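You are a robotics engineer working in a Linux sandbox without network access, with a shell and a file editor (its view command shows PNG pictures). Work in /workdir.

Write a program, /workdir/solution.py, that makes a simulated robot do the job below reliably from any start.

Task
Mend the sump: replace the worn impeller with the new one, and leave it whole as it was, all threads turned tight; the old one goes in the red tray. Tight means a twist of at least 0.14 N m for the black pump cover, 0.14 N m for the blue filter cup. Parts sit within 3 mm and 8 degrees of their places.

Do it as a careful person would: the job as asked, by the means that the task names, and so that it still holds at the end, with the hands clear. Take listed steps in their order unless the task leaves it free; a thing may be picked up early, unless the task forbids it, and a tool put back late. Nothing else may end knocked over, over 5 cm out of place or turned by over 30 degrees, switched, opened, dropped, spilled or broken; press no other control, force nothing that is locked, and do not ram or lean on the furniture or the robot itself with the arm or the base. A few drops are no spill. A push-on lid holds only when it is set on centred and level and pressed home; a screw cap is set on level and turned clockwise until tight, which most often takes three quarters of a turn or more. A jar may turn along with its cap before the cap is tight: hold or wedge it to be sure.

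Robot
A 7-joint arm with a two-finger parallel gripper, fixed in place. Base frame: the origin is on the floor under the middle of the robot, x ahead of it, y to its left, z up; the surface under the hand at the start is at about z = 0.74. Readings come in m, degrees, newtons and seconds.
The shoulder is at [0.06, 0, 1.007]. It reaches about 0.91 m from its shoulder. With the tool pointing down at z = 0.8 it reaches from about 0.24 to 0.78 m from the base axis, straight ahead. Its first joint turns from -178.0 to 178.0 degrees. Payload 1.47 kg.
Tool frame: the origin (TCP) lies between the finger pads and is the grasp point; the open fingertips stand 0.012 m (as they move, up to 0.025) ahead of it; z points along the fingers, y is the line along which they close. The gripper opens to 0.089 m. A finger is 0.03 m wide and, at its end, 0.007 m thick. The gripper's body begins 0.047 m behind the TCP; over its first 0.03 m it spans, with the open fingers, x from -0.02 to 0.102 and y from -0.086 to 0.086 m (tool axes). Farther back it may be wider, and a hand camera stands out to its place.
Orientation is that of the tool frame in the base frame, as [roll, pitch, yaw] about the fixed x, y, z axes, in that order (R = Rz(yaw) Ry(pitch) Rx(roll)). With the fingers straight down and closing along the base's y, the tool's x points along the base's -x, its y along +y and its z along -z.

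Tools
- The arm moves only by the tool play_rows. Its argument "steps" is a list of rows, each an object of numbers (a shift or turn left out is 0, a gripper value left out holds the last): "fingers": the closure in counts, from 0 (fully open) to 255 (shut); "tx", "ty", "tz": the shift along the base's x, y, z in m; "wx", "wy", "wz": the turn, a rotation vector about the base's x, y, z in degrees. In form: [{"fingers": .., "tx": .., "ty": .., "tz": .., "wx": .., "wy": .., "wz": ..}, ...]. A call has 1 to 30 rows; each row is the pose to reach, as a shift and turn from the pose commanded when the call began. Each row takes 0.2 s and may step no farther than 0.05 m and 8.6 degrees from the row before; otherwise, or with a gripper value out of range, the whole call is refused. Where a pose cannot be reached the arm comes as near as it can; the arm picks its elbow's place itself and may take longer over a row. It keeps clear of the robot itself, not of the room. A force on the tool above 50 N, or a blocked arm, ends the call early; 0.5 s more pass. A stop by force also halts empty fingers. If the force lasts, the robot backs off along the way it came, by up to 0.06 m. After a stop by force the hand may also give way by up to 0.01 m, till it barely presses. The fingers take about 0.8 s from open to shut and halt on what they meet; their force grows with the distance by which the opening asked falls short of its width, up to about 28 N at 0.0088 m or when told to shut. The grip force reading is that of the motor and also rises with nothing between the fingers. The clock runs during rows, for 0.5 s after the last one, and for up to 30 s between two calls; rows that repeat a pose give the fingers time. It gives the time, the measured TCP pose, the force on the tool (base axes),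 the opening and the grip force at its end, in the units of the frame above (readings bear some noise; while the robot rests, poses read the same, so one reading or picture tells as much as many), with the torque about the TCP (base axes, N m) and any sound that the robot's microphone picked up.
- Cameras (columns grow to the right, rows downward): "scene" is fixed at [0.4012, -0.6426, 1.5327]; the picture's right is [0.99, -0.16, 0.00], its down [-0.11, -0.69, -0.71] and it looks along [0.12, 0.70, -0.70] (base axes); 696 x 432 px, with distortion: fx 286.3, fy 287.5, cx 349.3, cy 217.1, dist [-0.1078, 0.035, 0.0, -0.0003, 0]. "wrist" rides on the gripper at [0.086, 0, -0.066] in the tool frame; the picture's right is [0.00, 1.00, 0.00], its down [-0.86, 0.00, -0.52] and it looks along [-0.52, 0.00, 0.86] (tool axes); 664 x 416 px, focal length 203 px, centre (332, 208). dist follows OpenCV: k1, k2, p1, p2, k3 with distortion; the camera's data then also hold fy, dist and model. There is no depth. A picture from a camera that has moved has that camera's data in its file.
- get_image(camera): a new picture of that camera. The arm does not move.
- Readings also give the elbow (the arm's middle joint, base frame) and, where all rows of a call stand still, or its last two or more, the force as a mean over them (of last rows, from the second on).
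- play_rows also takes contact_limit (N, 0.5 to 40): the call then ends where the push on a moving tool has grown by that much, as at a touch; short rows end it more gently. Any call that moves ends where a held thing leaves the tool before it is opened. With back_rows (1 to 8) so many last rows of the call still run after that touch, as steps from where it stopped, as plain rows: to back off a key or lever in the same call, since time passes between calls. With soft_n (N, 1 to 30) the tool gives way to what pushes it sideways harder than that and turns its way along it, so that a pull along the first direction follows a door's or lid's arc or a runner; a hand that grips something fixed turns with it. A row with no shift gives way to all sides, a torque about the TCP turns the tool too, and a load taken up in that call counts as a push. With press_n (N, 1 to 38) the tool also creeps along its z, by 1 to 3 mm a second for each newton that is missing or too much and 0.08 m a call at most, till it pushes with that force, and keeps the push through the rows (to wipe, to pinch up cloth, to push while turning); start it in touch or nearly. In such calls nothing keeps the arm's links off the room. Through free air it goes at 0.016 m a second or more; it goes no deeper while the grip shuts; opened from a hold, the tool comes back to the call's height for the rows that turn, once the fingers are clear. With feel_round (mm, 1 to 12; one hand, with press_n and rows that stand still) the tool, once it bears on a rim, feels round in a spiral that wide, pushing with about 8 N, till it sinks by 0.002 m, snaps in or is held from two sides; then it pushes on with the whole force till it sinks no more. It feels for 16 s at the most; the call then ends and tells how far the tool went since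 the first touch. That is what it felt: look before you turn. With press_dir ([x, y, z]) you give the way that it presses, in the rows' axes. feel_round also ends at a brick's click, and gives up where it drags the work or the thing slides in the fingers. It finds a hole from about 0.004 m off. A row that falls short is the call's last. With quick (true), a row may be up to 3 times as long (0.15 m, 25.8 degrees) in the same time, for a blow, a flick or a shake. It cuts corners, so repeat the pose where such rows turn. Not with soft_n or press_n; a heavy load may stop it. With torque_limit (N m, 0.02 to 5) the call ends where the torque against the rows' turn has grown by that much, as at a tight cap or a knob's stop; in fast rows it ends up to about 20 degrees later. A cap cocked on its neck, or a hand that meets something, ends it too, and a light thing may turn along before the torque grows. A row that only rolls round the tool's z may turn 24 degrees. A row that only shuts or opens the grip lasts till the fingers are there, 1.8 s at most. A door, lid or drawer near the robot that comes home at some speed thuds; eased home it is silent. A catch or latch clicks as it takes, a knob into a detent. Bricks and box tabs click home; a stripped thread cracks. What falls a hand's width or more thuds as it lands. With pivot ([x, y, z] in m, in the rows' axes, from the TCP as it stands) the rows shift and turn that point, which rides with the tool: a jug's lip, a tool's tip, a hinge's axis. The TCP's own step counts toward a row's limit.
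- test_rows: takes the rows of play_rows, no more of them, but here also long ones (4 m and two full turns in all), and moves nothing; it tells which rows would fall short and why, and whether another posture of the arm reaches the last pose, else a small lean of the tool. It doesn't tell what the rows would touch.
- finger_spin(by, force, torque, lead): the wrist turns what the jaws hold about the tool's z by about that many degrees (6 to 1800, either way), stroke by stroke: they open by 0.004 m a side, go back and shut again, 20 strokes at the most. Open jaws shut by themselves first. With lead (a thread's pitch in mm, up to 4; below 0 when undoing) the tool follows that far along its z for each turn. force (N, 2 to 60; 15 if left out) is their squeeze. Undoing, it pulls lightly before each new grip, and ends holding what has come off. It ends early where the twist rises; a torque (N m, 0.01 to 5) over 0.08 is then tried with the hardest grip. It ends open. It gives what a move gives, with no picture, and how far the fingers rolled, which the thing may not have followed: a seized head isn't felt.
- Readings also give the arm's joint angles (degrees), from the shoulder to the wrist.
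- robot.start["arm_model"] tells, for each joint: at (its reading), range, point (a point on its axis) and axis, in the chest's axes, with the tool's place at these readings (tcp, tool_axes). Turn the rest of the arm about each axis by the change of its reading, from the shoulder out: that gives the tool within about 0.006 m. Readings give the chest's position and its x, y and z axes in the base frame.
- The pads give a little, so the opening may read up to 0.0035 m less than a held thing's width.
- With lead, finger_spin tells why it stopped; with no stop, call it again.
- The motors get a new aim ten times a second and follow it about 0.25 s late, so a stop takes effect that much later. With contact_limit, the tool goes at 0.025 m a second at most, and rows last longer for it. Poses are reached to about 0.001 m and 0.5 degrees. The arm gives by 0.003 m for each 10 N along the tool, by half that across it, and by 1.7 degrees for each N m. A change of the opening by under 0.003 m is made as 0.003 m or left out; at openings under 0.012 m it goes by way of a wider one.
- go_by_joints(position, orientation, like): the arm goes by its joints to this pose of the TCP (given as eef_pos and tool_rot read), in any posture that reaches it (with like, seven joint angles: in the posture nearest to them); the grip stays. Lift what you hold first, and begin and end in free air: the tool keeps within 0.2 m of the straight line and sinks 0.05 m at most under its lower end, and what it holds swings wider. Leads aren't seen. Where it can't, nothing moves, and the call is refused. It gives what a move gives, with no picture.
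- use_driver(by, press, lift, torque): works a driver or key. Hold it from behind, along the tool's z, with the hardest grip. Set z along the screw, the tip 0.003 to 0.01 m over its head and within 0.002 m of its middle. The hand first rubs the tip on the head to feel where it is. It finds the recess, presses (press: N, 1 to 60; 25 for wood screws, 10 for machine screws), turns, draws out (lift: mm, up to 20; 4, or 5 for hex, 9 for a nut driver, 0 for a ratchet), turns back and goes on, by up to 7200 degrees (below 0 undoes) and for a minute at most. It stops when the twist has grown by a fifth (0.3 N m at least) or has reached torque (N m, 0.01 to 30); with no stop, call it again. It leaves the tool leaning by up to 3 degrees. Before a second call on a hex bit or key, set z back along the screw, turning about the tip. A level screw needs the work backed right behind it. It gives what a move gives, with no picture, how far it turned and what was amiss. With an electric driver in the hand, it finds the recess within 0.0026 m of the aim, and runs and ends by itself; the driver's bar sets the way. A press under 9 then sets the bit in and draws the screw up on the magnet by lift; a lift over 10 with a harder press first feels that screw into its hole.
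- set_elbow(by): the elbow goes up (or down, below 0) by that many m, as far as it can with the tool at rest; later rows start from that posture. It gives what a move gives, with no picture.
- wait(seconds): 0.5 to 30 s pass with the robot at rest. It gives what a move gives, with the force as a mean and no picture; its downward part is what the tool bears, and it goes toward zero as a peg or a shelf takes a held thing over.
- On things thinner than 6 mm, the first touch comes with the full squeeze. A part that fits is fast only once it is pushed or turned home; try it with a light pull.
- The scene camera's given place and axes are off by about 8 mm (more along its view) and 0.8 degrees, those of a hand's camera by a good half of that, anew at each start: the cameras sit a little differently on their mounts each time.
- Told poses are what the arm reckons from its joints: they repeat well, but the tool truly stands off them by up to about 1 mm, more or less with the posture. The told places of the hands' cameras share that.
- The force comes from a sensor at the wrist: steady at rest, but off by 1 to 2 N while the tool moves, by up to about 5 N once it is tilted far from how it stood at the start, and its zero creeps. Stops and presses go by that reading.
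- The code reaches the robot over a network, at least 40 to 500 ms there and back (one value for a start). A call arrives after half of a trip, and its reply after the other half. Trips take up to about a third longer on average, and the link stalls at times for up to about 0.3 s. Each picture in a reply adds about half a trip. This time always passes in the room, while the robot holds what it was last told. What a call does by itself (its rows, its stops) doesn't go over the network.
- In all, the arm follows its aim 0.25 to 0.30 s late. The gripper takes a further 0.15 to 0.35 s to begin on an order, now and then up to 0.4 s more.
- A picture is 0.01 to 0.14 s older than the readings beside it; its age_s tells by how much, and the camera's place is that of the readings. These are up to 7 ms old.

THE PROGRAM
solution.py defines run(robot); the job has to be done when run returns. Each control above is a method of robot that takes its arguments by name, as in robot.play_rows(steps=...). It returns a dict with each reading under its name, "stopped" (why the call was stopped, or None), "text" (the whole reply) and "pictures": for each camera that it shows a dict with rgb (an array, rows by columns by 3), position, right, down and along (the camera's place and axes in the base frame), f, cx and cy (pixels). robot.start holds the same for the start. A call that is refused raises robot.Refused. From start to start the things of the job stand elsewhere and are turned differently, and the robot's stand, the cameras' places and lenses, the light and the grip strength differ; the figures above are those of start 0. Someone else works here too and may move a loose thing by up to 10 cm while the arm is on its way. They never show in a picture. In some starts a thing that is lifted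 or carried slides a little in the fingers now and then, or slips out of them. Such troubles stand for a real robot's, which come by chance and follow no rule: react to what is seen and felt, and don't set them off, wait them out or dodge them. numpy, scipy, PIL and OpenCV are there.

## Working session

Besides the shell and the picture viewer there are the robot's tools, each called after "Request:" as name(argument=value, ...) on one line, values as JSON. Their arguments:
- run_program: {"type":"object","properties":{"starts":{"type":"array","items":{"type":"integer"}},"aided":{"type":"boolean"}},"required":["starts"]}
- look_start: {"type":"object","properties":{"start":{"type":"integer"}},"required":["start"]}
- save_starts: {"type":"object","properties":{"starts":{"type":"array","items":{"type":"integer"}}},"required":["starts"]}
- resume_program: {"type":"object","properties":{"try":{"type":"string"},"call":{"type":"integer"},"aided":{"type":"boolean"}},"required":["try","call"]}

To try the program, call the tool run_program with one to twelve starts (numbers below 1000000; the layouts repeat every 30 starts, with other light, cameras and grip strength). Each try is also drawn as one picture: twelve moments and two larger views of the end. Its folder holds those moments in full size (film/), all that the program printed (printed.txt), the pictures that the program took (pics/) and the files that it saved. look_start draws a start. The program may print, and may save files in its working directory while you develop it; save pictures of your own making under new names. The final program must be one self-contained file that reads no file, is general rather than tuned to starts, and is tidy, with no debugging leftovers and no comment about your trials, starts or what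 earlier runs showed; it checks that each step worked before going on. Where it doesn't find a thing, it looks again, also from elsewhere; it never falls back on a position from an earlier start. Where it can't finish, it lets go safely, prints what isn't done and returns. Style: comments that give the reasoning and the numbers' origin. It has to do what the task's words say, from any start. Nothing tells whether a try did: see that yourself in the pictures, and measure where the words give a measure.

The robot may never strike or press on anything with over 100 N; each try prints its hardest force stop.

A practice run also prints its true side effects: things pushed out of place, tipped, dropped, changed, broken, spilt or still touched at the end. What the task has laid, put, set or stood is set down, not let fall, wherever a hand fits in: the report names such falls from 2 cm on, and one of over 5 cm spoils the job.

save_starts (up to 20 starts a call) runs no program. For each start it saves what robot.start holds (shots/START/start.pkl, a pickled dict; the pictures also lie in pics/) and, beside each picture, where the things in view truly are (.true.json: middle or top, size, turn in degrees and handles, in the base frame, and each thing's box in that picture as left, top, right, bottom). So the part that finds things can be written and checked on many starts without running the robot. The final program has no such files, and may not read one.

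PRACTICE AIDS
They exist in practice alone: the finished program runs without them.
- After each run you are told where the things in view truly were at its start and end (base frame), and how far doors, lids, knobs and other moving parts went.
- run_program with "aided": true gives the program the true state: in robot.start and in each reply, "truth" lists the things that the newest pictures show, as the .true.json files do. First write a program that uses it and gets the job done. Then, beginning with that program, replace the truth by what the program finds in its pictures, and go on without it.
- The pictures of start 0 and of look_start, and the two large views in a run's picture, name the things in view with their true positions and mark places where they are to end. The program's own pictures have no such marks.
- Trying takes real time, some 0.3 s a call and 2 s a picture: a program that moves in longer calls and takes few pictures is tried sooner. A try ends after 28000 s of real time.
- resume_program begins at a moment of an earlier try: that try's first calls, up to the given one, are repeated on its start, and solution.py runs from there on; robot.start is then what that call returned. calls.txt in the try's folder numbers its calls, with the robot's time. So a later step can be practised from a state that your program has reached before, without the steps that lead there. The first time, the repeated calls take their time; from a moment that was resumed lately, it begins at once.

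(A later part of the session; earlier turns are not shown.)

```bash
cd /workdir; sed -n 1,470p dev/job.py
```

```text
# ---------------------------------------------------------------------------------------------------------------------
# The workplace: where the things are, and what room they leave
# ---------------------------------------------------------------------------------------------------------------------

BENCH = 0.74  # the height given for the surface; it is measured by touch before anything is taken
CELL, CORNER, CELLS = 0.004, np.array([-0.1, -1.1]), (330, 550)  # a map of all that the arm reaches in front of it
CLEAR = 0.015  # room kept round things in passing: the arm lags behind its aim and cuts corners
OPEN = 0.018  # the fingers open by this much more than a thing's width; they then still fit between the parts
STEEPEST = 55  # leant by more, the hand's body or the wrist comes down to the bench
BLADE = 0.125  # where the arm is held to be turned over; the tip beyond then swings through between the fingers
PINCH = np.array([-0.009, 0, TIPS - 0.006])  # the corner of the pads that a leaning hand gets onto a flat blade
# More holds and widths for a spray arm that has fallen, by the tool's slant. Where the hub is too near the sump, it is
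# taken by a blade. On its edge it is taken across its thickness. Upside down it is taken near a tip, with the hand
# leaning out over that tip, or else it is first moved to where there is room for that. Where the hand cannot lean as
# far as the arm has rolled, the jaws right it as they shut.
ARM_WIDTHS = {0: 0.047, -0.08: 0.029, 0.08: 0.029, -0.115: 0.026, 0.115: 0.026}  # by the distance from its hub
FALLEN_ARM = {0: [(frame([along, 0, 0.006 + PAD], (180, 0, 0)), width) for along, width in ARM_WIDTHS.items() if along],
              90: [(frame([along, -TIPS - 0.004, ARM.middle[2]], (-90, 0, 0)) @ spun(roll), 0.014)
                   for along in (0, -0.06, 0.06) for roll in (0, 180)],
              135: [(frame([-BLADE, 0, 0.007], (0, 45, 0)) @ frame(-PINCH), 0.025)],
              **{slant: [(frame(ARM.middle, (roll, 0, 0)) @ frame([along, 0, 0.002 - PAD]), width)
                         for along, width in ARM_WIDTHS.items() for roll in {180 - slant, slant - 180}]
                 for slant in (30, 150, 180)}}


def cells(points):
    index = np.clip(np.round((points[..., :2] - CORNER) / CELL).astype(int), 0, np.array(CELLS) - 1)
    return index[..., 0], index[..., 1]


def ground(z):
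    """The middle of each cell, at height z."""
    xs, ys = (CORNER[k] + CELL * np.arange(CELLS[k]) for k in (0, 1))
    return np.dstack([*np.meshgrid(xs, ys, indexing="ij"), np.full(CELLS, z)])


def grown(grid, by):
    size = 2 * int(round(by / CELL)) + 1
    return cv2.dilate(grid.astype(np.float32), cv2.getStructuringElement(cv2.MORPH_ELLIPSE, (size, size)))


def distances(taken):
    """For each cell, how far the nearest taken one is."""
    return cv2.distanceTransform((~taken).astype(np.uint8), cv2.DIST_L2, 5) * CELL


def dip(points, tops):
    """How far the points reach into a map of heights; below 0 if they are clear of it."""
    return np.max(tops[cells(points)] - points[:, 2])


def crowding(stance, gap, room):
    """How far the hand would come into the room that it should leave round things: 4 mm for the fingers, which go
    slowly and by feel, and 15 mm for the body. Coming into the things themselves counts threefold, and standing over
    ground that is not known to be bare as 1 cm."""
    tips, body = (carried(pose_of(stance), points) for points in hand_points(gap))
    tops, near_tips, near_body, unknown = room
    return (np.clip(dip(tips, near_tips) + MM, 0, 0.004) + np.clip(dip(body, near_body) + 0.005, 0, CLEAR)
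            + 3 * max(0, dip(tips, tops), dip(body, tops)) + 0.01 * unknown[cells(body)].mean())


def holds_of(thing, slant):
    """The ways to hold a thing with the tool slanted so far from its axis, as (turn about that axis, pose of the tool
    in the thing's frame, width held). The jaws take the arm's hub and the cup's bar only from two sides."""
    sine, cosine = np.sin(np.radians(slant)), np.cos(np.radians(slant))
    from_above = slant < STEEPEST
    if thing is ARM:
        yield from ((turn, spun(turn) @ hold, width) for hold, width in FALLEN_ARM.get(slant, ()) for turn in (0, 180))
        if not from_above:
            return
    height, width = thing.neck if from_above else thing.waist
    if from_above:
        # The lower corner of a slanted fingertip (15 mm from its middle) goes as deep as a level tip would, and no
        # farther than to the thing's axis.
        place, back = [min(0, 0.015 * cosine - TIPS * sine), 0, height + PAD + 0.015 * sine + TIPS * (cosine - 1)], 0
    else:
        place, back = [0, 0, height], PAD
    hand = np.concatenate(hand_points(width + OPEN))
    turns = range(-180, 180, 180 if from_above and thing in (ARM, CUP) else 15)
    if thing in (CAP, RING) and slant == 10:
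        # Close to the sump's wall they are taken with the very edge of the pads, and the camera turned away from it.
        for turn, short in itertools.product(turns, (0.016, 0.020)):
            yield turn, spun(turn) @ frame([-short, 0, place[2]], (0, -slant, 0)) @ frame(turn=(0, 180, 0)), width
    if thing is COVER and slant >= 90:
        # Its base just fits between the wide open fingers, whose tips then stand 12 mm ahead.
        for turn in turns:
            yield turn, spun(turn) @ frame([0, 0, 0.016], (0, -slant, 0)) @ frame([0, 0, 0.002], (180, 0, 0)), 0.082
    # A thing may lie so that the wrist cannot turn to it; square to its axis it can then be taken backward.
    for turn, roll in itertools.product(turns, (0, 180) if slant == 90 else (0,)):
        hold = spun(turn) @ frame(place, (0, -slant, 0)) @ frame([0, 0, back], (180, 0, 0)) @ spun(roll)
        if from_above or not any(solid.holds(carried(hold, hand)).any() for solid in thing.solids):
            yield turn, hold, width


def backward(hold):
    """Whether the camera is toward the thing's foot, so that it would meet the bench if the thing were stood up."""
    return hold[2, 0] < -0.3


def off_axis(hold):
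    return np.linalg.norm(hold[:2, 3])


def by_a_tip(hold):
    return off_axis(hold) > BLADE


def somersault(pose, stance):
    """The stances that turn the arm end over end where it lies, from a grip near one tip. For the first 105 degrees
    the hand turns along, and the other tip skims 3 mm over the bench. Then that tip trails on the bench, by 4 cm so
    that it cannot jam, and makes the blade swivel between the pads while the hand comes back toward upright."""
    hand, half = pose_of(stance), ARM.radius
    start = carried(hand, PINCH)
    out = (start - pose[:3, 3]) * [1, 1, 0]
    out /= np.linalg.norm(out)
    for angle in range(3, 175, 3):
        sine, cosine = np.sin(np.radians(angle)), np.cos(np.radians(angle))
        foot, turn = (np.interp(angle, [0, 105, 180], ends) for ends in ([-half, half + 0.04, half], [0, 105, 65]))
        rise = (half + BLADE) * sine + 0.009 * (abs(cosine) - 1) + 0.003
        pinch = start + out * (foot + (half + BLADE) * cosine - BLADE) + [0, 0, rise]
        yield stance_of(frame(pinch, np.cross(out, [0, 0, turn])) @ frame(-start) @ hand, stance[3])


def approach(stance, top):
    """Where the hand waits before a grip: drawn back by at least 3 cm, with the tips clear of the thing's top."""
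    return backed_off(stance, max(0.03, top + TIPS + CLEAR - stance[2]))


class Workplace:
    def __init__(self):
        self.bench = BENCH
        self.places = {}  # where each thing that is not in the hand was last seen or left
        self.seats = {}  # where each part belongs in the sump
        self.unknown = np.zeros(CELLS, bool)  # ground that is neither bare bench nor a known thing
        self.blocked = np.zeros(CELLS, bool)  # ground where something was felt that should not be there
        self.barred = []  # stances in which a grip has failed
        self.clearness = {}  # how well each thing's edges showed when it was first found

    def heights(self, margin=0, but=()):
        """A map of how high the known things stand, each widened by the margin."""
        tops = np.full(CELLS, self.bench)
        for thing, pose in self.places.items():
            if thing not in but:
                points = carried(pose, thing.flesh)
                np.maximum.at(tops, cells(points), points[:, 2])
        return grown(tops, margin) if margin else tops

    def top_of(self, thing):
        return carried(self.places[thing], thing.flesh)[:, 2].max()

    def seated(self, thing, pose):
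        """Whether a part in this pose is on its seat, or on its thread."""
        return np.linalg.norm(pose[:3, 3] - self.seats[thing][:3, 3]) < 1.5 * PITCH

    def askew(self, thing):
        """How far a part is turned from the way it stood."""
        return nearest(heading(self.places[thing]) - heading(self.seats[thing]), 0, thing.period or 360)

    def room(self, but=()):
        """The maps for crowding()."""
        return *(self.heights(margin, but) for margin in (0, 0.004, CLEAR)), grown(self.unknown, 0.02)

    def map_bench(self, views):
        """Marks what none of the pictures shows as wood and no known thing explains: other things, and the floor
        past the bench's edges. Specks under 2 cm across are the wood's grain."""
        bare = np.max([view.shows("wood", ground(self.bench)) for view in views], axis=0) > 0.4
        known = self.heights(0.03) > self.bench + MM
        self.unknown = cv2.morphologyEx((~bare & ~known).astype(np.uint8), cv2.MORPH_OPEN, np.ones((5, 5))) > 0

    def free_spot(self, thing, near):
        """The nearest pose on bare bench with 6 cm round the thing for the fingers, 12.5 cm from its middle to
        anything tall for the body (which spans 10.2 cm), and 0.32 to 0.6 m from the shoulder, in easy reach."""
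        tops = self.heights()
        taken = distances((tops > self.bench + MM) | self.unknown | self.blocked)
        tall = distances((tops > self.bench + 0.05) | self.unknown)
        spots = np.stack(np.meshgrid(np.arange(0.3, 0.7, 0.01), np.arange(-0.7, 0.7, 0.01)), -1).reshape(-1, 2)
        turned = spun(heading(self.seats[thing]))
        outline = carried(turned, thing.edges[:, 0])[:, :2]
        lack = (np.maximum(0, 0.06 - taken[cells(spots[:, None] + outline)].min(axis=1))
                + np.maximum(0, 0.125 - tall[cells(spots)])
                + np.maximum(0, np.abs(np.linalg.norm(spots - SHOULDER[:2], axis=1) - 0.46) - 0.14))
        best = np.argmin(20 * lack + np.linalg.norm(spots - near[:2], axis=1))
        if lack[best] > 0.04:
            raise Trouble(f"there is no room on the bench for the {thing.name}")
        return frame([*spots[best], self.bench]) @ turned

    def plan_grip(self, thing):
        """The best stance for taking the thing, and the width that it then holds. Costs are in m of crowding: five
        degrees of slant count as 1 mm, so that a slanted grip is only taken where a straight one has no room or is out
        of reach; a backward grip counts as 2 mm, one by a blade as 4 to 6 mm, and one that has failed, or that barely
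        fits the jaws, as 1 cm. The smallest terms break ties."""
        pose, top, room, options = self.places[thing], self.top_of(thing), self.room(but=[thing]), []
        for slant in range(0, 185, 5):
            for turn, hold, width in holds_of(thing, slant):
                stance = stance_of(pose @ hold)
                if lean_of(stance) >= STEEPEST or not all(map(reachable, (stance + UP * 0.05, approach(stance, top)))):
                    continue
                # The screen goes back one way round only, and the wrist has to allow that.
                if thing is SCREEN and abs(wound(stance_of(self.seats[thing] @ hold))) > 140:
                    continue
                # Unless it is taken upright from above, up to 6 mm more height keep the tips off what it rests on.
                tips = carried(pose @ hold, hand_points(width)[0])
                lift = np.clip(dip(tips, room[0]) + MM, 0, 0.006) if tilt(pose) > 3 or slant >= STEEPEST else 0
                stance = stance + UP * lift
                way = [stance, *somersault(pose, stance)][::3] if by_a_tip(hold) else [stance]
                if by_a_tip(hold) and (top > self.bench + 0.03 or not all(map(reachable, way))):
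                    continue
                failed = sum(np.linalg.norm(off[:3]) < 0.01 and abs(nearest(off[3], 0, 180)) < 20
                             for off in (stance - bad for bad in self.barred))
                cost = (max(crowding(stage, width + OPEN, room) for stage in way) + lift / 3
                        + 0.01 * (failed + (width + OPEN > WIDEST))
                        + 0.002 * backward(hold) + (0 if by_a_tip(hold) else off_axis(hold) / 20)
                        + 2e-4 * slant + 1e-4 * lean_of(stance)
                        + 2e-6 * abs(turn) + 1e-5 * max(0, abs(wound(stance) + 40) - 90))
                options.append((cost, stance, width))
            if options and min(option[0] for option in options) < 2e-4 * (slant + 5):
                break
        if not options:
            raise Trouble(f"the {thing.name} is out of reach")
        return min(options, key=lambda option: option[0])[1:]

    def patch_of(self, thing, views, within):
        """The thing, stood where its colour shows best on bench that should be bare, or None. The colour is sought
        12 mm up, which is inside each part however it lies, and 3 pixels clear of the known things. Places `within` m
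        from where the thing was last count half, as do those that only one picture can show."""
        points, last = ground(self.bench + 0.012), self.places[thing]
        others = [(other, pose) for other, pose in self.places.items() if other is not thing]
        free = np.array([sample(cv2.erode(view.uncovered(others), None, iterations=3), view.project(points))
                         for view in views])
        like = np.sum(free * [view.shows(thing.colour, points) for view in views], axis=0) / (free.sum(axis=0) + 1)
        like *= grown(self.unknown, CLEAR) == 0
        like = cv2.GaussianBlur(like, (0, 0), thing.radius / 2 / CELL)
        like *= 1 - 0.5 * (np.linalg.norm(points[..., :2] - last[:2, 3], axis=-1) / within) ** 2
        best = np.unravel_index(np.argmax(like), CELLS)
        return frame([*points[best][:2], self.bench], (0, 0, heading(last))) if like[best] > 0.08 else None

    def suspicions(self, thing, views):
        """What may have become of a thing, likeliest first, as (doubt, pose, spread, whether it rests on something).
        It may have been moved by 10 cm, or have fallen about as far from the hand."""
        last = self.places[thing]
        standing = frame([*carried(last, thing.middle)[:2], self.bench], (0, 0, heading(last)))
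        if tilt(last) > 3:
            yield 0.05, last, [0.015, 0.015, 0.01, 8, 8, 15], False
        yield 0, standing, [0.13, 0.13, 0, 0, 0, thing.period / 2], False
        if thing not in self.seats:
            return
        seated = self.seats[thing] @ spun(heading(last) - heading(self.seats[thing]))
        yield 0, seated, [0.003, 0.003, 0.005, 0, 0, thing.period / 2], False
        yield 0.05, standing, [0.13, 0.13, 0.2, 45, 45, 30], True
        yield 0.05, frame([0, 0, -0.015]) @ seated, [0.05, 0.05, 0.04, 25, 25, 30], False
        # The long arm can only roll about its length, and the wide screen does not turn over.
        if thing is ARM:
            yield 0.07, standing, [0.13, 0.13, 0.2, 180, 25, 45], True
        elif thing is not SCREEN:
            for pose, far in ((self.patch_of(thing, views, 0.25), thing.radius), (seated, 0.07), (standing, 0.13)):
                if pose is not None:
                    yield 0.07, pose, [far, far, 0.2, 180, 180, 180], True

    def whereabouts(self, thing, views):
        """The likeliest pose of a thing that was moved or has fallen, and how well the pictures bear it out. A wider
        search finds better chance fits, so its result has to be better by its doubt."""
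        tops, others = self.heights(but=(thing, ARM)), self.places.items()

        def drop(points):
            return np.min(points[..., 2] - tops[cells(points)], axis=-1)

        def weigh(doubt, guess, spread, axes=None, rests=False):
            pose, share = locate(thing, views, guess, spread, axes, others, drop if rests else None)
            points = carried(pose, thing.flesh) - self.places[BOWL][:3, 3]
            sunk = points[:, 2].min() < -0.005 or UNDERSIDE.holds(points).any()
            fits.append((-1, pose, 0) if sunk else (share - doubt, pose, share))
            fits.sort(key=lambda fit: -fit[0])

        fits = []
        for doubt, guess, spread, rests in self.suspicions(thing, views):
            # A very good fit ends the search, except for the cap, which looks much the same upside down.
            if not fits or fits[0][0] < 0.55 or (thing is CAP and doubt > 0.06):
                weigh(doubt, guess, spread, rests=rests)
        # Last, the pose is set free, for it may rest on something that has itself been knocked. A thing's main body
        # looks much the same turned over, so that is tried too.
        score, pose, share = fits[0]
        for guess in (pose, pose @ frame([0, 0, thing.solids[0].high], (180, 0, 0))):
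            spread = [0.012, 0.012, 0.012, 10, 10, thing.period / 2]
            weigh(max(0.05, share - score), guess, spread, guess @ frame(thing.middle))
        _, pose, share = fits[0]
        if thing is RING and tilt(pose) > 90:  # it is the same either way up
            pose = pose @ frame(2 * RING.middle, (180, 0, 0))
        return pose, share


# ---------------------------------------------------------------------------------------------------------------------
# The job
# ---------------------------------------------------------------------------------------------------------------------

# Stances (x, y, z, yaw) from which the wide-angled wrist camera sees, between them, all the bench within reach.
SURVEY = [(0.42, -0.2, 1.15, -170), (0.42, 0.2, 1.15, -110), (0.38, -0.4, 1.12, -110), (0.55, 0, 1.12, -20)]
# Views of the sump (back toward the robot, aside, height, yaw from the bearing). The camera's error turns with the
# hand and the sump's place does not, so views from all round tell the two apart.
ROUND_THE_SUMP = [(0.01, 0, 0.22, -70), (0.04, 0, 0.28, -135), (0.06, 0.03, 0.23, 10), (0.08, -0.04, 0.29, 100),
                  (0.01, 0, 0.2, 115)]
TIGHT = 0.26  # N m; the task asks for 0.14, and the margin covers the thread's friction and the sensor's creep
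TRIES = 10  # a part that has fallen badly may take several grips before it stands again


class Job(Workplace):
    def __init__(self, robot):
        super().__init__()
        self.robot, self.arm = robot, Arm(robot)
        self.mount = np.linalg.inv(pose_of(self.arm.stance)) @ camera_pose(robot.start["pictures"]["wrist"])
        self.mount_error, self.wood = np.eye(4), None
        self.astray = set()  # things that may have fallen or been knocked
        self.redone = set()  # parts that have had their one extra go
        self.held = self.width = None
        self.in_hand = self.held_look = None  # the held thing's pose in the tool's frame, and its edges as first seen

    # Moving among the things

    def travel(self, goal, gap=None):
        """Goes to the goal, or as near above it as is clear of everything. It goes no higher on the way than it must,
        so that a thing that slips out has not far to fall."""
        points = np.concatenate([*hand_points(self.arm.gap), hand_points(gap or self.arm.gap)[0]])
        if self.held:
            points = np.r_[points, carried(self.in_hand, np.r_[self.held.flesh[:1500], [[0, 0, 0]]])]
        tops = self.heights(CLEAR)
        path = line(self.arm.stance, goal, 0.01, 4)
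        for stance in path:
            stance[2] += max(0, dip(carried(pose_of(stance), points), tops) + CLEAR)
        # Ramps of 15 mm a step lead up to each height; every second step is a row, which keeps rows under 0.05 m.
        index = np.arange(len(path))
        path[:, 2] = np.max(path[:, 2] - 0.015 * np.abs(index[:, None] - index), axis=1)
        self.arm.rise(path[0, 2])
        rows = path[(len(path) - 1) % 2::2]
        why = self.arm.follow(rows, gap=gap)
        if why and np.linalg.norm(self.arm.stance[:3] - rows[-1, :3]) > 0.005:
            raise Trouble(f"the way was not free ({why})")
        if self.held and self.arm.gap < self.width - 0.005:
            raise Slipped("the fingers have shut")

    def retreat(self):
        """Takes the hand up, first past the whole sump's 0.15 m and then well clear of everything."""
        self.arm.rise(self.bench + 0.19)
        self.arm.move(within_reach([*self.arm.stance[:2], self.bench + 0.25, self.arm.stance[3], 0, 0]))

    # Seeing

    def look(self):
        picture = self.robot.get_image(camera="wrist")["pictures"]["wrist"]
        if self.wood is None:
            self.wood = wood_colour(picture["rgb"])
        view = View(picture, self.mount, self.arm.gap, self.wood)
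        view.camera = view.told @ self.mount_error
        # The camera's place tells where the arm has come to rest, and the next rows count from there.
        self.arm.stance = stance_of(view.tool, self.arm.stance[3])
        return view

    def look_over(self, place, z, turn=0):
        """Looks from above a place. Turned by -70 degrees, the camera stands to the side, with the wrist wound such
        that the hand can go on by more than half a turn."""
        self.travel(within_reach([*place[:2], z, bearing(place) - 70 + turn, 0, 0]))
        return self.look()

    def spot(self, thing, views, guess, spread, sure=SURE):
        """Notes where the thing is, if the pictures show it near the guess, and tells whether they do."""
        spread = [*spread[:5], min(spread[5], thing.period / 2 or 180)]
        pose, share = locate(thing, views, guess, spread, others=self.places.items())
        if share > sure:
            self.places[thing] = pose
            self.clearness.setdefault(thing, share)
        return share > sure

    def survey(self):
        """Finds the sump, the tray and the new impeller, and maps the bare bench."""
        views = []

        def anywhere(thing, view, z):
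            """The best fit within the arm's whole range."""
            return locate(thing, [view], frame([0.6, 0, z]), [0.35, 0.8, 0, 0, 0, 0])[0]

        def by_the_cup(_, view):
            """The blue cup is the sump's plainest mark; the spray arm's middle is 66 mm from it."""
            self.places[CUP] = anywhere(CUP, view, BENCH + CUP.seat[2, 3])
            return frame([*self.places[CUP][:2, 3], BENCH + ARM.seat[2, 3]]), [0.09, 0.09, 0, 0, 0, 90]

        def on_the_bench(thing, view):
            return anywhere(thing, view, self.bench), [0.04, 0.04, 0, 0, 0, 90]

        def seek(thing, guess):
            for index, stance in enumerate(SURVEY):
                if index == len(views):
                    self.arm.go_upright(np.r_[stance, 0, 0])
                    self.arm.move(np.r_[stance, 0, 0], gap=WIDEST)
                    views.append(self.look())
                views[index].camera = views[index].told @ self.mount_error
                if self.spot(thing, [views[index]], *guess(thing, views[index])):
                    return
            raise Trouble(f"the {thing.name} is nowhere to be seen")

        seek(ARM, by_the_cup)
        close = self.measure_sump()
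        self.retreat()
        seek(TRAY, on_the_bench)
        seek(NEW, on_the_bench)
        self.map_bench(views + close)

    def measure_sump(self):
        """Measures the sump's place, the camera's error and the seats of all parts. Returns the pictures."""
        centre, views = self.places[ARM][:3, 3], []
        for back, aside, height, yaw in ROUND_THE_SUMP:
            place = carried(frame([*centre[:2], BENCH], (0, 0, bearing(centre))), np.array([-back, aside, height]))
            self.arm.move(np.r_[place, bearing(centre) + yaw, 0, 0])
            views.append(self.look())
        # Pictures from above cannot tell the sump's height from the camera's, so that is felt.
        self.calibrate(views)
        self.bench = self.touch_cap() - CAP.height - CAP.seat[2, 3]
        self.calibrate(views)
        guess = frame([*self.places[CUP][:2, 3], self.bench + CUP.seat[2, 3]])
        if not self.spot(CUP, views, guess, [0.025, 0.025, 0, 0, 0, 90]):
            raise Trouble("the filter cup is not where it seemed to be")
        x, y = self.places[CUP][:2, 3] - self.places[BOWL][:2, 3]
        sump = self.places[BOWL] = frame(self.places[BOWL][:3, 3], (0, 0, np.degrees(np.arctan2(y, x)) + 90))
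        for thing in (*STACK, WORN, NEW):
            # The arm and the cup's bar are to point as they do now.
            yaw = heading(self.places[thing]) - heading(sump) if thing in (ARM, CUP) else 0
            self.seats[thing] = sump @ thing.seat @ spun(nearest(yaw, 0, 180))
        self.places.update({thing: self.seats[thing] for thing in (*STACK, WORN)})
        return views

    def calibrate(self, views):
        """Fits the sump's place and the camera's error on its mount (given as some 5 mm and 0.5 degrees) together."""
        guess = frame([*self.places[ARM][:2, 3], self.bench], (0, 0, heading(self.places[ARM])))
        # First roughly: each picture shows the sump off by its own error less the camera's.
        slopes, shifts, yaws = [], [], []
        for view in views:
            view.camera = view.told
            pose, share = locate(WHOLE, [view], guess, [0.03, 0.03, 0.03, 0, 0, 5])
            if share > SURE:
                slopes.append(np.c_[-view.told[:3, :3], np.eye(3)[:, :2]])
                shifts.append(pose[:3, 3] - guess[:3, 3])
                yaws.append(nearest(heading(pose), heading(guess)))
        if len(slopes) < 3:
            raise Trouble("the sump does not show clearly enough")
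        rough = np.linalg.lstsq(np.concatenate(slopes), np.concatenate(shifts), rcond=None)[0]

        def arrange(x):
            sump = frame([*(guess[:2, 3] + rough[3:] + x[6:8]), self.bench], (0, 0, np.median(yaws) + x[8]))
            return frame(rough[:3] + x[:3], x[3:6]), [(BOWL, sump), (ARM, sump @ ARM.seat), (CAP, sump @ CAP.seat)]

        screen = [(SCREEN, dict(arrange(np.zeros(9))[1])[BOWL] @ SCREEN.seat)]
        x, share = adjust(views, arrange, [0.005] * 3 + [1] * 3 + [0.005] * 2 + [2], screen, (3, 3, 2, 1.5, 1.5))
        if share < SURE:
            raise Trouble("the pictures of the sump do not agree")
        self.mount_error, things = arrange(x)
        self.places.update(things)

    def find(self, thing):
        """Makes sure where a thing is now."""
        if self.arm.twisted:
            self.retreat()
            self.arm.go_upright(self.arm.stance)
        last = self.places[thing]
        for lead in self.leads(thing):
            self.places[thing] = lead
            if self.find_near(thing):
                return
            self.places[thing] = last
        raise Trouble(f"the {thing.name} is not to be found")

    def leads(self, thing):
        """Where to look: where it was last, where its colour shows from high over the bench, and in the sump."""
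        yield self.places[thing]
```

```bash
cd /workdir; sed -n 470,930p dev/job.py
```

```text
        yield self.places[thing]
        aloft = (self.places[thing][:2, 3] + [0.4, 0]) / 2  # drawn in, for the arm to reach so high
        views = [self.look_over(aloft, self.bench + 0.36, turn) for turn in (0, 95, 190)]
        if thing is CAP:  # the tray is as red, so it has to be known just where that is
            self.spot(TRAY, views, self.places[TRAY], [0.11, 0.11, 0, 0, 0, 90])
        yield from (lead for lead in (self.patch_of(thing, views, 0.6), self.seats.get(thing)) if lead is not None)

    def find_near(self, thing):
        """Looks for a thing from above its supposed place and, if it isn't simply there, from three sides; these
        differ from time to time. Tells whether it was found."""
        for _ in range(2):
            middle = carried(self.places[thing], thing.middle)
            z = max(self.bench + 0.16, self.top_of(thing) + 0.06)
            turn = RANDOM.uniform(-45, 0) if thing in self.astray else 0
            views = [self.look_over(middle, z, turn)]
            if thing not in self.astray and self.spot(thing, views, self.places[thing], [0.015, 0.015, 0, 0, 0, 30]):
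                return True
            self.astray.add(thing)
            views += [self.look_over(middle, z, turn + more) for more in (95, 190)]
            pose, share = self.whereabouts(thing, views)
            # Among so many poses some fit by chance, so a thing that showed clearly before has to do so again.
            if share < max(SURE, 0.6 * self.clearness.get(thing, 0)):
                return False
            self.places[thing] = pose
            # A tilt is trusted only from close by.
            if tilt(pose) < 0.001 or np.linalg.norm(carried(pose, thing.middle)[:2] - middle[:2]) < 0.05:
                self.astray.discard(thing)
                return True
        return False

    def look_round(self, thing):
        """Looks for the loose things that may have been moved into the way: by 10 cm, to within 5 cm of this one."""
        for other, pose in list(self.places.items()):
            apart = np.linalg.norm(pose[:3, 3] - self.places[thing][:3, 3]) - other.radius - thing.radius
            if other not in (thing, BOWL) and pose[2, 3] < self.bench + 0.002 and apart < 0.15:
                with contextlib.suppress(Trouble):
                    self.find(other)

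    # Taking hold and letting go

    def grip(self, thing):
        """Finds a thing and takes hold of it. It is looked at again just over it, as it may be moved on the way."""
        self.find(thing)
        stance, self.width = self.plan_grip(thing)
        # Until the grip has proved good, the thing counts as disturbed and the stance as a bad one.
        self.astray.add(thing)
        self.barred.append(stance)
        hold = np.linalg.inv(self.places[thing]) @ pose_of(stance)
        self.travel(approach(stance, self.top_of(thing)), gap=self.width + OPEN)
        if not self.spot(thing, [self.look()], self.places[thing], [0.006, 0.006, 0, 0, 0, 4]):
            raise Trouble(f"the {thing.name} has moved")
        stance = stance_of(self.places[thing] @ hold, stance[3])
        over = backed_off(stance, self.arm.stance[2] - stance[2])
        self.arm.move(over)
        self.arm.feel_to(stance)
        # After a leaning grip the thing is stood up and taken anew, so such a grip may fall a little more short.
        if self.arm.stance[2] > stance[2] + (0.003 if lean_of(stance) < 3 else 0.008):
            self.arm.move(over, step=0.01)
            self.look_round(thing)
            raise Trouble(f"the fingers met something on their way to the {thing.name}")
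        self.arm.fingers(0)
        # In the hand's shadow a thing shows less well. One that leant may be righted by the jaws; it is stood up before
        # it is fitted, so for it the opening is proof enough. That may read up to 3.5 mm short.
        view, leant = self.look(), tilt(self.places[thing]) > 3
        spread = [0.008, 0.008, 0.006, 12, 12, 12] if leant else [0.004, 0.004, 0, 0, 0, 4]
        seen = self.spot(thing, [view], self.places[thing], spread, 0.7 * SURE)
        if abs(self.arm.gap - self.width) > 0.004 or not (seen or leant):
            self.arm.fingers(self.width + OPEN)
            self.arm.move(over, step=0.01)
            raise Trouble(f"the fingers did not get the {thing.name}")
        pose = self.places.pop(thing)
        self.astray.discard(thing)
        self.barred.clear()
        self.held, self.in_hand, self.held_look = thing, np.linalg.inv(view.tool) @ pose, as_seen(thing, view, pose)

    def held_pose(self):
        return pose_of(self.arm.stance) @ self.in_hand

    def check_hold(self):
        """Looks how the held thing sits in the fingers now, and tells whether that could be seen. It can slide along
        the pads and swivel between them, but hardly across them."""
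        if len(self.held_look.edges) < 10:
            return False
        view = self.look()
        pads = view.tool @ frame([0, 0, PAD])
        pose, share = locate(self.held_look, [view], view.tool @ self.in_hand, [0.01, 0.001, 0.012, 1.5, 8, 10], pads)
        if share > SURE:
            self.in_hand = np.linalg.inv(view.tool) @ pose
        return share > SURE

    def let_go(self, pose=None):
        thing, self.held = self.held, None
        self.places[thing] = self.held_pose() if pose is None else pose
        self.arm.fingers(self.width + OPEN)

    def stance_for(self, pose, period):
        """The least crowded stance that gives the held thing this pose, turned by any multiple of the period. A thing
        that is held from the side is stood up as far as the hand can lean, and then tips onto its foot by itself. The
        hand does that best sideways to the arm; with the spray arm it leans over its own broad side, and so less. From
        a backward grip the thing is only laid down again, turned so that the next grip can be a forward one."""
        room, options = self.room(), []
        most = 0 if backward(np.linalg.inv(self.in_hand)) else 35 if self.held is ARM else STEEPEST
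        for turn in range(0, 360, period):
            stance = stance_of(pose @ spun(turn) @ np.linalg.inv(self.in_hand))
            stance[4:] *= most / max(most, lean_of(stance))
            if reachable(stance):
                outward = abs(pose_of(stance)[:2, 2] @ spun(bearing(stance))[:2, 0])
                cost = crowding(stance, self.width + OPEN, room) + 0.003 * outward + 1e-5 * min(turn, 360 - turn)
                if self.held is ARM:  # it is so long that a turn may bring it over other things
                    cost += max(0, dip(carried(pose @ spun(turn), ARM.flesh), room[2]))
                options.append((cost, stance))
        if not options:
            raise Trouble(f"the arm cannot bring the {self.held.name} there")
        return min(options, key=lambda option: option[0])[1]

    def set_down(self, z):
        """Lowers the held thing until the surface at height z bears it, and lets go. The touch may come 6 mm early or
        late, or 15 mm where it could not be seen how far the thing has slid in the fingers."""
        play = 0.006 if self.check_hold() else 0.015
        points = np.r_[carried(self.in_hand, self.held.flesh), hand_points(self.width)[0]]
        level = self.arm.stance[2] - (carried(pose_of(self.arm.stance), points)[:, 2].min() - z)
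        # A thing that hangs askew swivels level before it is felt, so the hand may go on until its tips would touch.
        if not self.arm.lower(z + TIPS - 0.012):
            raise Trouble(f"nothing bears the {self.held.name}")
        if self.arm.stance[2] > level + play:
            self.blocked[cells(carried(pose_of(self.arm.stance), points))] = True
            raise Trouble(f"something is in the way under the {self.held.name}")
        pose = self.held_pose()
        if tilt(pose) > 10:
            # It may tip onto a finger, which would throw it over again if the hand went straight up.
            self.astray.add(self.held)
            self.let_go()
            self.arm.move(backed_off(self.arm.stance, 0.025), step=0.01)
        else:
            self.let_go(frame([*pose[:2, 3], z], (0, 0, heading(pose))))

    def park(self):
        """Stands the held thing, if there is one, on a free place, and looks that it is there."""
        thing = self.held
        if thing:
            self.draw_out()
            spot, rolled = self.free_spot(thing, self.held_pose()[:3, 3]), tilt(self.held_pose())
            if thing is ARM and rolled > 135:
                # It can be turned over where it lies square to the robot's arm, as it does straight ahead.
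                spot = self.free_spot(thing, np.array([0.42, 0])) @ frame(2 * ARM.middle, (180, 0, 0))
            # The arm keeps the heading for which its place was chosen, unless the hand has to lean far to lay it flat.
            self.travel(self.stance_for(spot, 180 if thing is ARM and not 45 < rolled < 135 else 15) + UP * 0.025)
            self.set_down(self.bench)
            self.find(thing)

    def draw_out(self):
        """The bowl stands 30 mm over the bench. A held thing that may be under its edge is first drawn 3 cm outward."""
        points = carried(self.held_pose(), self.held.flesh) - self.places[BOWL][:3, 3]
        low = points[points[:, 2] < 0.025, :2]
        away = np.linalg.norm(low, axis=1)
        if np.any(away < BOWL.radius + 0.01):
            self.arm.feel_to(self.arm.stance + np.r_[0.03 * low[away.argmin()] / away.min(), 0.002, 0, 0, 0])

    def pick(self, thing):
        """Takes a thing by its middle, upright and off its thread, with the fingers pointing straight down. One that
        leans or lies, or that cannot be taken so where it is, is first stood on a free place."""
        for _ in range(TRIES):
            self.grip(thing)
            if thing in THREADED and self.seated(thing, self.held_pose()):
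                self.unscrew()
            hold = np.linalg.inv(self.in_hand)
            if lean_of(self.arm.stance) < 3 and tilt(self.held_pose()) < 3 and off_axis(hold) < 0.02:
                return
            self.barred.append(self.arm.stance)  # lest it be taken in the same way, if it is stood in the same place
            if by_a_tip(hold):
                self.turn_over()
            self.park()
        raise Trouble(f"the {thing.name} will not stand upright")

    def turn_over(self):
        """Turns the spray arm, held upside down near a tip, onto its right side. The next grip looks how it lies."""
        pose = self.held_pose()
        why = self.arm.follow(list(somersault(pose, self.arm.stance)))
        if why:
            raise Trouble(f"the spray arm could not be turned over ({why})")
        self.arm.lower(self.arm.stance[2] - 0.04)
        self.astray.add(ARM)
        self.let_go(frame([*pose[:2, 3], self.bench], (0, 0, heading(pose))))

    # Threads

    def wind(self, degrees, step=8, **options):
        """Turns the held thing anticlockwise (clockwise if below 0) along its thread, taking a new grip half a turn
        back whenever the wrist is wound by 135 of its 175 degrees. Returns how far it turned."""
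        way, turned = np.sign(degrees), 0
        while way * (degrees - turned) > 0.1:
            start, left = self.arm.stance, abs(degrees - turned)
            free = 135 - way * wound(start)
            if free < min(30, left):
                self.regrip(-180 * way)
                continue
            why = self.arm.move(start + way * min(left, free) * (YAW + UP * PITCH / 360), turn=step, **options)
            turned += self.arm.stance[3] - start[3]
            if why:
                break
        return turned

    def regrip(self, turn):
        """Lets go, turns the hand 22 mm higher, where it clears the cup's bar, and takes hold again."""
        start = self.arm.stance
        self.arm.fingers(self.width + 0.014)
        self.arm.move(start + UP * 0.022)
        self.arm.move(self.arm.stance + YAW * turn)
        self.arm.lower(start[2], step=0.004)
        if self.arm.stance[2] > start[2] + 0.002:
            raise Slipped("the fingers met something on their way to a new grip")
        self.arm.fingers(0)
        self.in_hand = spun(turn) @ self.in_hand
        if abs(self.arm.gap - self.width) > 0.004:
            raise Slipped("the new grip missed")

    def comes_free(self):
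        """Pulls by 5 mm. A part that is free comes along; one on its thread holds the yielding arm back, at 8 N."""
        start, z = self.arm.stance, self.arm.now["eef_pos"][2]
        self.arm.move(start + UP * 0.005)
        if self.arm.now["eef_pos"][2] - z > 0.003:
            return True
        self.arm.move(start)
        return False

    def unscrew(self):
        """A little more than the thread's one turn, and on from there for as long as the part holds."""
        for degrees in (372, 60, 120, 240):
            if self.comes_free():
                return
            self.wind(degrees)
        if not self.comes_free():
            self.let_go()
            raise Trouble("the thread does not come undone")

    def tighten(self, thing):
        """Screws a part home that stands on its thread, bearing down by 2 mm (3 N) so that the thread takes. The twist
        rises in the last 30 degrees and ends at a stiff stop, while a torque limit acts late. So only the first 310
        degrees go fast, and the last ones go by halves, with the twist read at rest after each."""
        self.grip(thing)
        if wound(self.arm.stance) + 180 < 135:
            self.regrip(180)
        self.arm.move(self.arm.stance - UP * 0.002)
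        turned, twist = -self.wind(-310, torque_limit=0.3), 0
        while twist < TIGHT and turned < 720:
            step = -self.wind(-40, step=2, torque_limit=0.18)
            turned += step
            if step < 39.5 or abs(self.arm.now["moment"][2]) > 0.12:
                for _ in range(30):
                    self.arm.move(self.arm.stance - YAW * 0.5)
                    turned, twist = turned + 0.5, self.arm.now["moment"][2]
                    if twist >= TIGHT:
                        break
        self.let_go(frame(self.seats[thing][:3, 3], (0, 0, heading(self.held_pose()))))
        # A part that goes stiff within three quarters of a turn is cocked, not tight.
        if twist < TIGHT or turned < 270:
            raise Trouble(f"the {thing.name} did not draw up on its thread")
        print(f"The {thing.name} is tight: {twist:.2f} N m after {turned:.0f} degrees.")
        # A thread that takes late leaves the part turned by more than the task's 8 degrees. That is worth one more go.
        if abs(self.askew(thing)) > 7 and thing not in self.redone:
            self.redone.add(thing)
            raise Trouble(f"the {thing.name} stands {abs(self.askew(thing)):.0f} degrees askew")

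    # Fitting

    def sinks_to(self, z, feel):
        """Lowers the held thing until its foot is at z, and tells whether it got there; on a rim it stays at least
        4 mm higher. With `feel`, it feels round for the hole wherever it bears, for as long as that gains depth."""
        home = 0.0015 if self.held in THREADED else 0.004
        left = np.inf
        for _ in range(4):
            self.arm.lower(self.arm.stance[2] - (self.held_pose()[2, 3] - z) - 0.003)
            before, left = left, self.held_pose()[2, 3] - z
            if left < home or left > before - 0.0015 or not feel:
                break
            self.arm.play([{"tz": 0.0}] * 5, press_n=8, feel_round=3)
        return left < 0.004

    def check_seat(self, thing, seat):
        """Looks from two sides that a part sits within the task's 3 mm, and level to within half its 8 degrees."""
        views = [self.look_over(seat[:3, 3], seat[2, 3] + thing.height + 0.06, turn) for turn in (0, 110)]
        pose, share = locate(thing, views, seat, [0.004, 0.004, 0.012, 5, 5, 6], others=self.places.items())
        off = np.linalg.inv(seat) @ pose
        if share < SURE or np.linalg.norm(off[:3, 3]) > 0.003 or tilt(off) > 4:
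            self.astray.add(thing)
            raise Trouble(f"the {thing.name} does not sit right")

    def touch_cap(self):
        """The height of the hub cap's top, felt with the shut fingertips. The force of a moving tool is unsure, so a
        touch counts only if 3 mm more bring most of the 4 N that they should."""
        top = self.places[CAP][:3, 3] + [0, 0, CAP.height]
        self.travel(np.r_[top, bearing(top) - 70, 0, 0] + UP * (TIPS + CLEAR), gap=0)
        self.arm.fingers(0)
        free = self.arm.now["contact_force"][2]
        while self.arm.stance[2] > top[2] + TIPS - 0.012 and self.arm.lower(top[2] + TIPS - 0.015):
            self.arm.move(self.arm.stance - UP * 0.003)
            if self.arm.now["contact_force"][2] - free > 2.5:
                return self.arm.now["eef_pos"][2] - TIPS
        raise Trouble("the hub cap is not under the fingers")

    def in_tray(self, thing):
        """Looks whether the thing lies on the tray's floor, whose walls keep its middle within 35 mm of their own."""
        self.find(TRAY)
        self.find(thing)
        return np.abs(carried(np.linalg.inv(self.places[TRAY]), self.places[thing][:3, 3])[:2]).max() < 0.035

    # The steps

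    def take_off(self, thing):
        self.pick(thing)
        self.park()

    def discard(self, thing):
        """Sets a thing down in the tray. Where that is too far for an upright hand, the hand leans outward."""
        self.find(TRAY)
        self.pick(thing)
        for _ in range(3):
            tray = self.places[TRAY]
            over = tray[:3, 3] + [0, 0, 0.055]  # with the thing clear of the tray's 25 mm walls
            for lean in range(0, STEEPEST, 3):
                stance = np.r_[over, bearing(over), spun(bearing(over))[:2, :2] @ [0, -lean]]
                stance[:3] += over - carried(pose_of(stance) @ self.in_hand, thing.middle)
                if reachable(stance + UP * 0.02):
                    break
            self.travel(stance)
            # The tray is loose too, and may have been moved meanwhile.
            if not self.spot(TRAY, [self.look()], tray, [0.13, 0.13, 0, 0, 0, 180]):
                self.find(TRAY)
            elif np.linalg.norm(self.places[TRAY][:2, 3] - tray[:2, 3]) < 0.005:
                break
        self.set_down(self.bench + 0.004)
        if not self.in_tray(thing):
            raise Trouble(f"the {thing.name} is not in the tray")

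    def put_on(self, thing):
        """Brings a part to its seat, first by sight alone and then also by feel."""
        seat = self.seats[thing]
        if thing in THREADED:
            # It is tight a few degrees short of its full turn, so it is set on that much ahead to end as it stood.
            seat = seat @ frame([0, 0, PITCH], (0, 0, -3))
        self.pick(thing)
        first = self.stance_for(seat, thing.period or 15)
        seat = seat @ spun(nearest(0, heading(pose_of(first) @ self.in_hand) - heading(seat), thing.period or 1))
        # The impeller looks the same every 60 degrees, but its hidden slot fits the shaft only every 180.
        keys = np.array((0, 60, 120) if thing is NEW else (0,)) * (-1 if wound(first) > 0 else 1)
        for key, feel in [(key, False) for key in keys] + [(key, True) for key in (*keys[::-1], *keys)]:
            target = seat @ spun(key)
            self.travel(stance_of(target @ np.linalg.inv(self.in_hand)) + UP * 0.02)
            if not self.check_hold():
                break
            stance = stance_of(target @ np.linalg.inv(self.in_hand), self.arm.stance[3])
            self.arm.move(stance + UP * (self.held_pose()[2, 3] - target[2, 3]))
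            if self.sinks_to(target[2, 3], feel):
                self.let_go(target)
                self.check_seat(thing, target)
                if thing in THREADED:
                    self.tighten(thing)
                return
        self.park()
        raise Trouble(f"the {thing.name} did not go on")

    def press_cap(self):
        """Sets the cap on and presses it home with the shut fingertips. The arm yields, so each 3 mm add about 4 N, up
        to just under the 50 N at which it stops by itself. Unless the cap was heard to snap, its height has to tell:
        a loose one stands 1 mm proud."""
        def snapped():
            return any("snap" in sound for sound in self.arm.sounds)

        self.arm.sounds.clear()
        self.put_on(CAP)
        self.touch_cap()
        start = self.arm.stance
        for _ in range(14):
            if snapped() or np.linalg.norm(self.arm.now["contact_force"]) > 42:
                break
            if self.arm.move(self.arm.stance - UP * 0.003):
                break
        self.arm.move(start + UP * 0.02)
        if not snapped() and self.touch_cap() > self.seats[CAP][2, 3] + CAP.height + 0.0005:
            raise Trouble("the hub cap did not snap home")

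    def check_arm(self):
        """The spray arm turns freely and may have been brushed round. Past half the task's 8 degrees, it goes back."""
        for _ in range(TRIES):
            self.find(ARM)
            askew = self.askew(ARM)
            if abs(askew) < 4:
                return
            self.grip(ARM)
            self.wind(-askew)
            self.let_go()
        raise Trouble("the grey spray arm does not stay as it stood")

    def check_tray(self, thing):
        if not self.in_tray(thing):
            self.discard(thing)

    def steps(self):
        return [("finding the sump, the tray and the new impeller", self.survey),
                *[(f"taking off the {thing.name}", self.take_off, thing) for thing in STACK],
                ("laying the worn impeller in the red tray", self.discard, WORN),
                *[(f"fitting the {thing.name}", self.put_on, thing) for thing in (NEW, *STACK[:0:-1])],
                ("fitting the red hub cap and pressing it home", self.press_cap),
                ("making sure that the spray arm points as it did", self.check_arm),
                ("making sure that the worn impeller is still in the tray", self.check_tray, WORN)]

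    def detour(self):
        """Steps that may get a stalled job going again. A cap that has fallen under the spray arm can hardly be seen
        or reached, so the arm comes off for it."""
        if CAP in self.astray - self.redone and self.seated(ARM, self.places[ARM]):
            self.redone.add(CAP)
            return [("taking off the grey spray arm to get at the hub cap", self.take_off, ARM),
                    ("taking the hub cap out", self.take_off, CAP), ("fitting the grey spray arm", self.put_on, ARM)]
        return []

    def attempt(self, step, *things):
        """Does a step. After a mishap it begins again, with an empty hand."""
        for tries_left in reversed(range(TRIES)):
            try:
                self.park()
                step(*things)
                return
            except (Trouble, self.robot.Refused) as trouble:
                if isinstance(trouble, Slipped) and self.held:
                    print(f"The {self.held.name} left the fingers.")
                    self.astray.add(self.held)
                    self.let_go()
                else:
                    print(f"Trouble: {trouble}.")
                if not tries_left:
                    raise

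    def stand_clear(self):
        """Stands what the hand holds on a free place, or failing that on whatever is under it, and draws back."""
        def set_down_here():
            if self.held:
                self.arm.lower(self.bench)
                self.let_go()

        for step in (self.park, set_down_here, self.retreat):
                step()


def run(robot):
    job = Job(robot)
    steps = job.steps()
    while steps:
        try:
            job.attempt(*steps[0][1:])
            steps.pop(0)
        except Exception as trouble:  # whatever it is, the hand still has to let go safely
            detour = job.detour()
            if not detour:
                print(f"Giving up: {trouble}. Not done: " + "; ".join(step[0] for step in steps) + ".")
                break
            steps = detour + steps
    else:
        print("The sump is mended and whole; the worn impeller lies in the red tray.")
    job.stand_clear()
```

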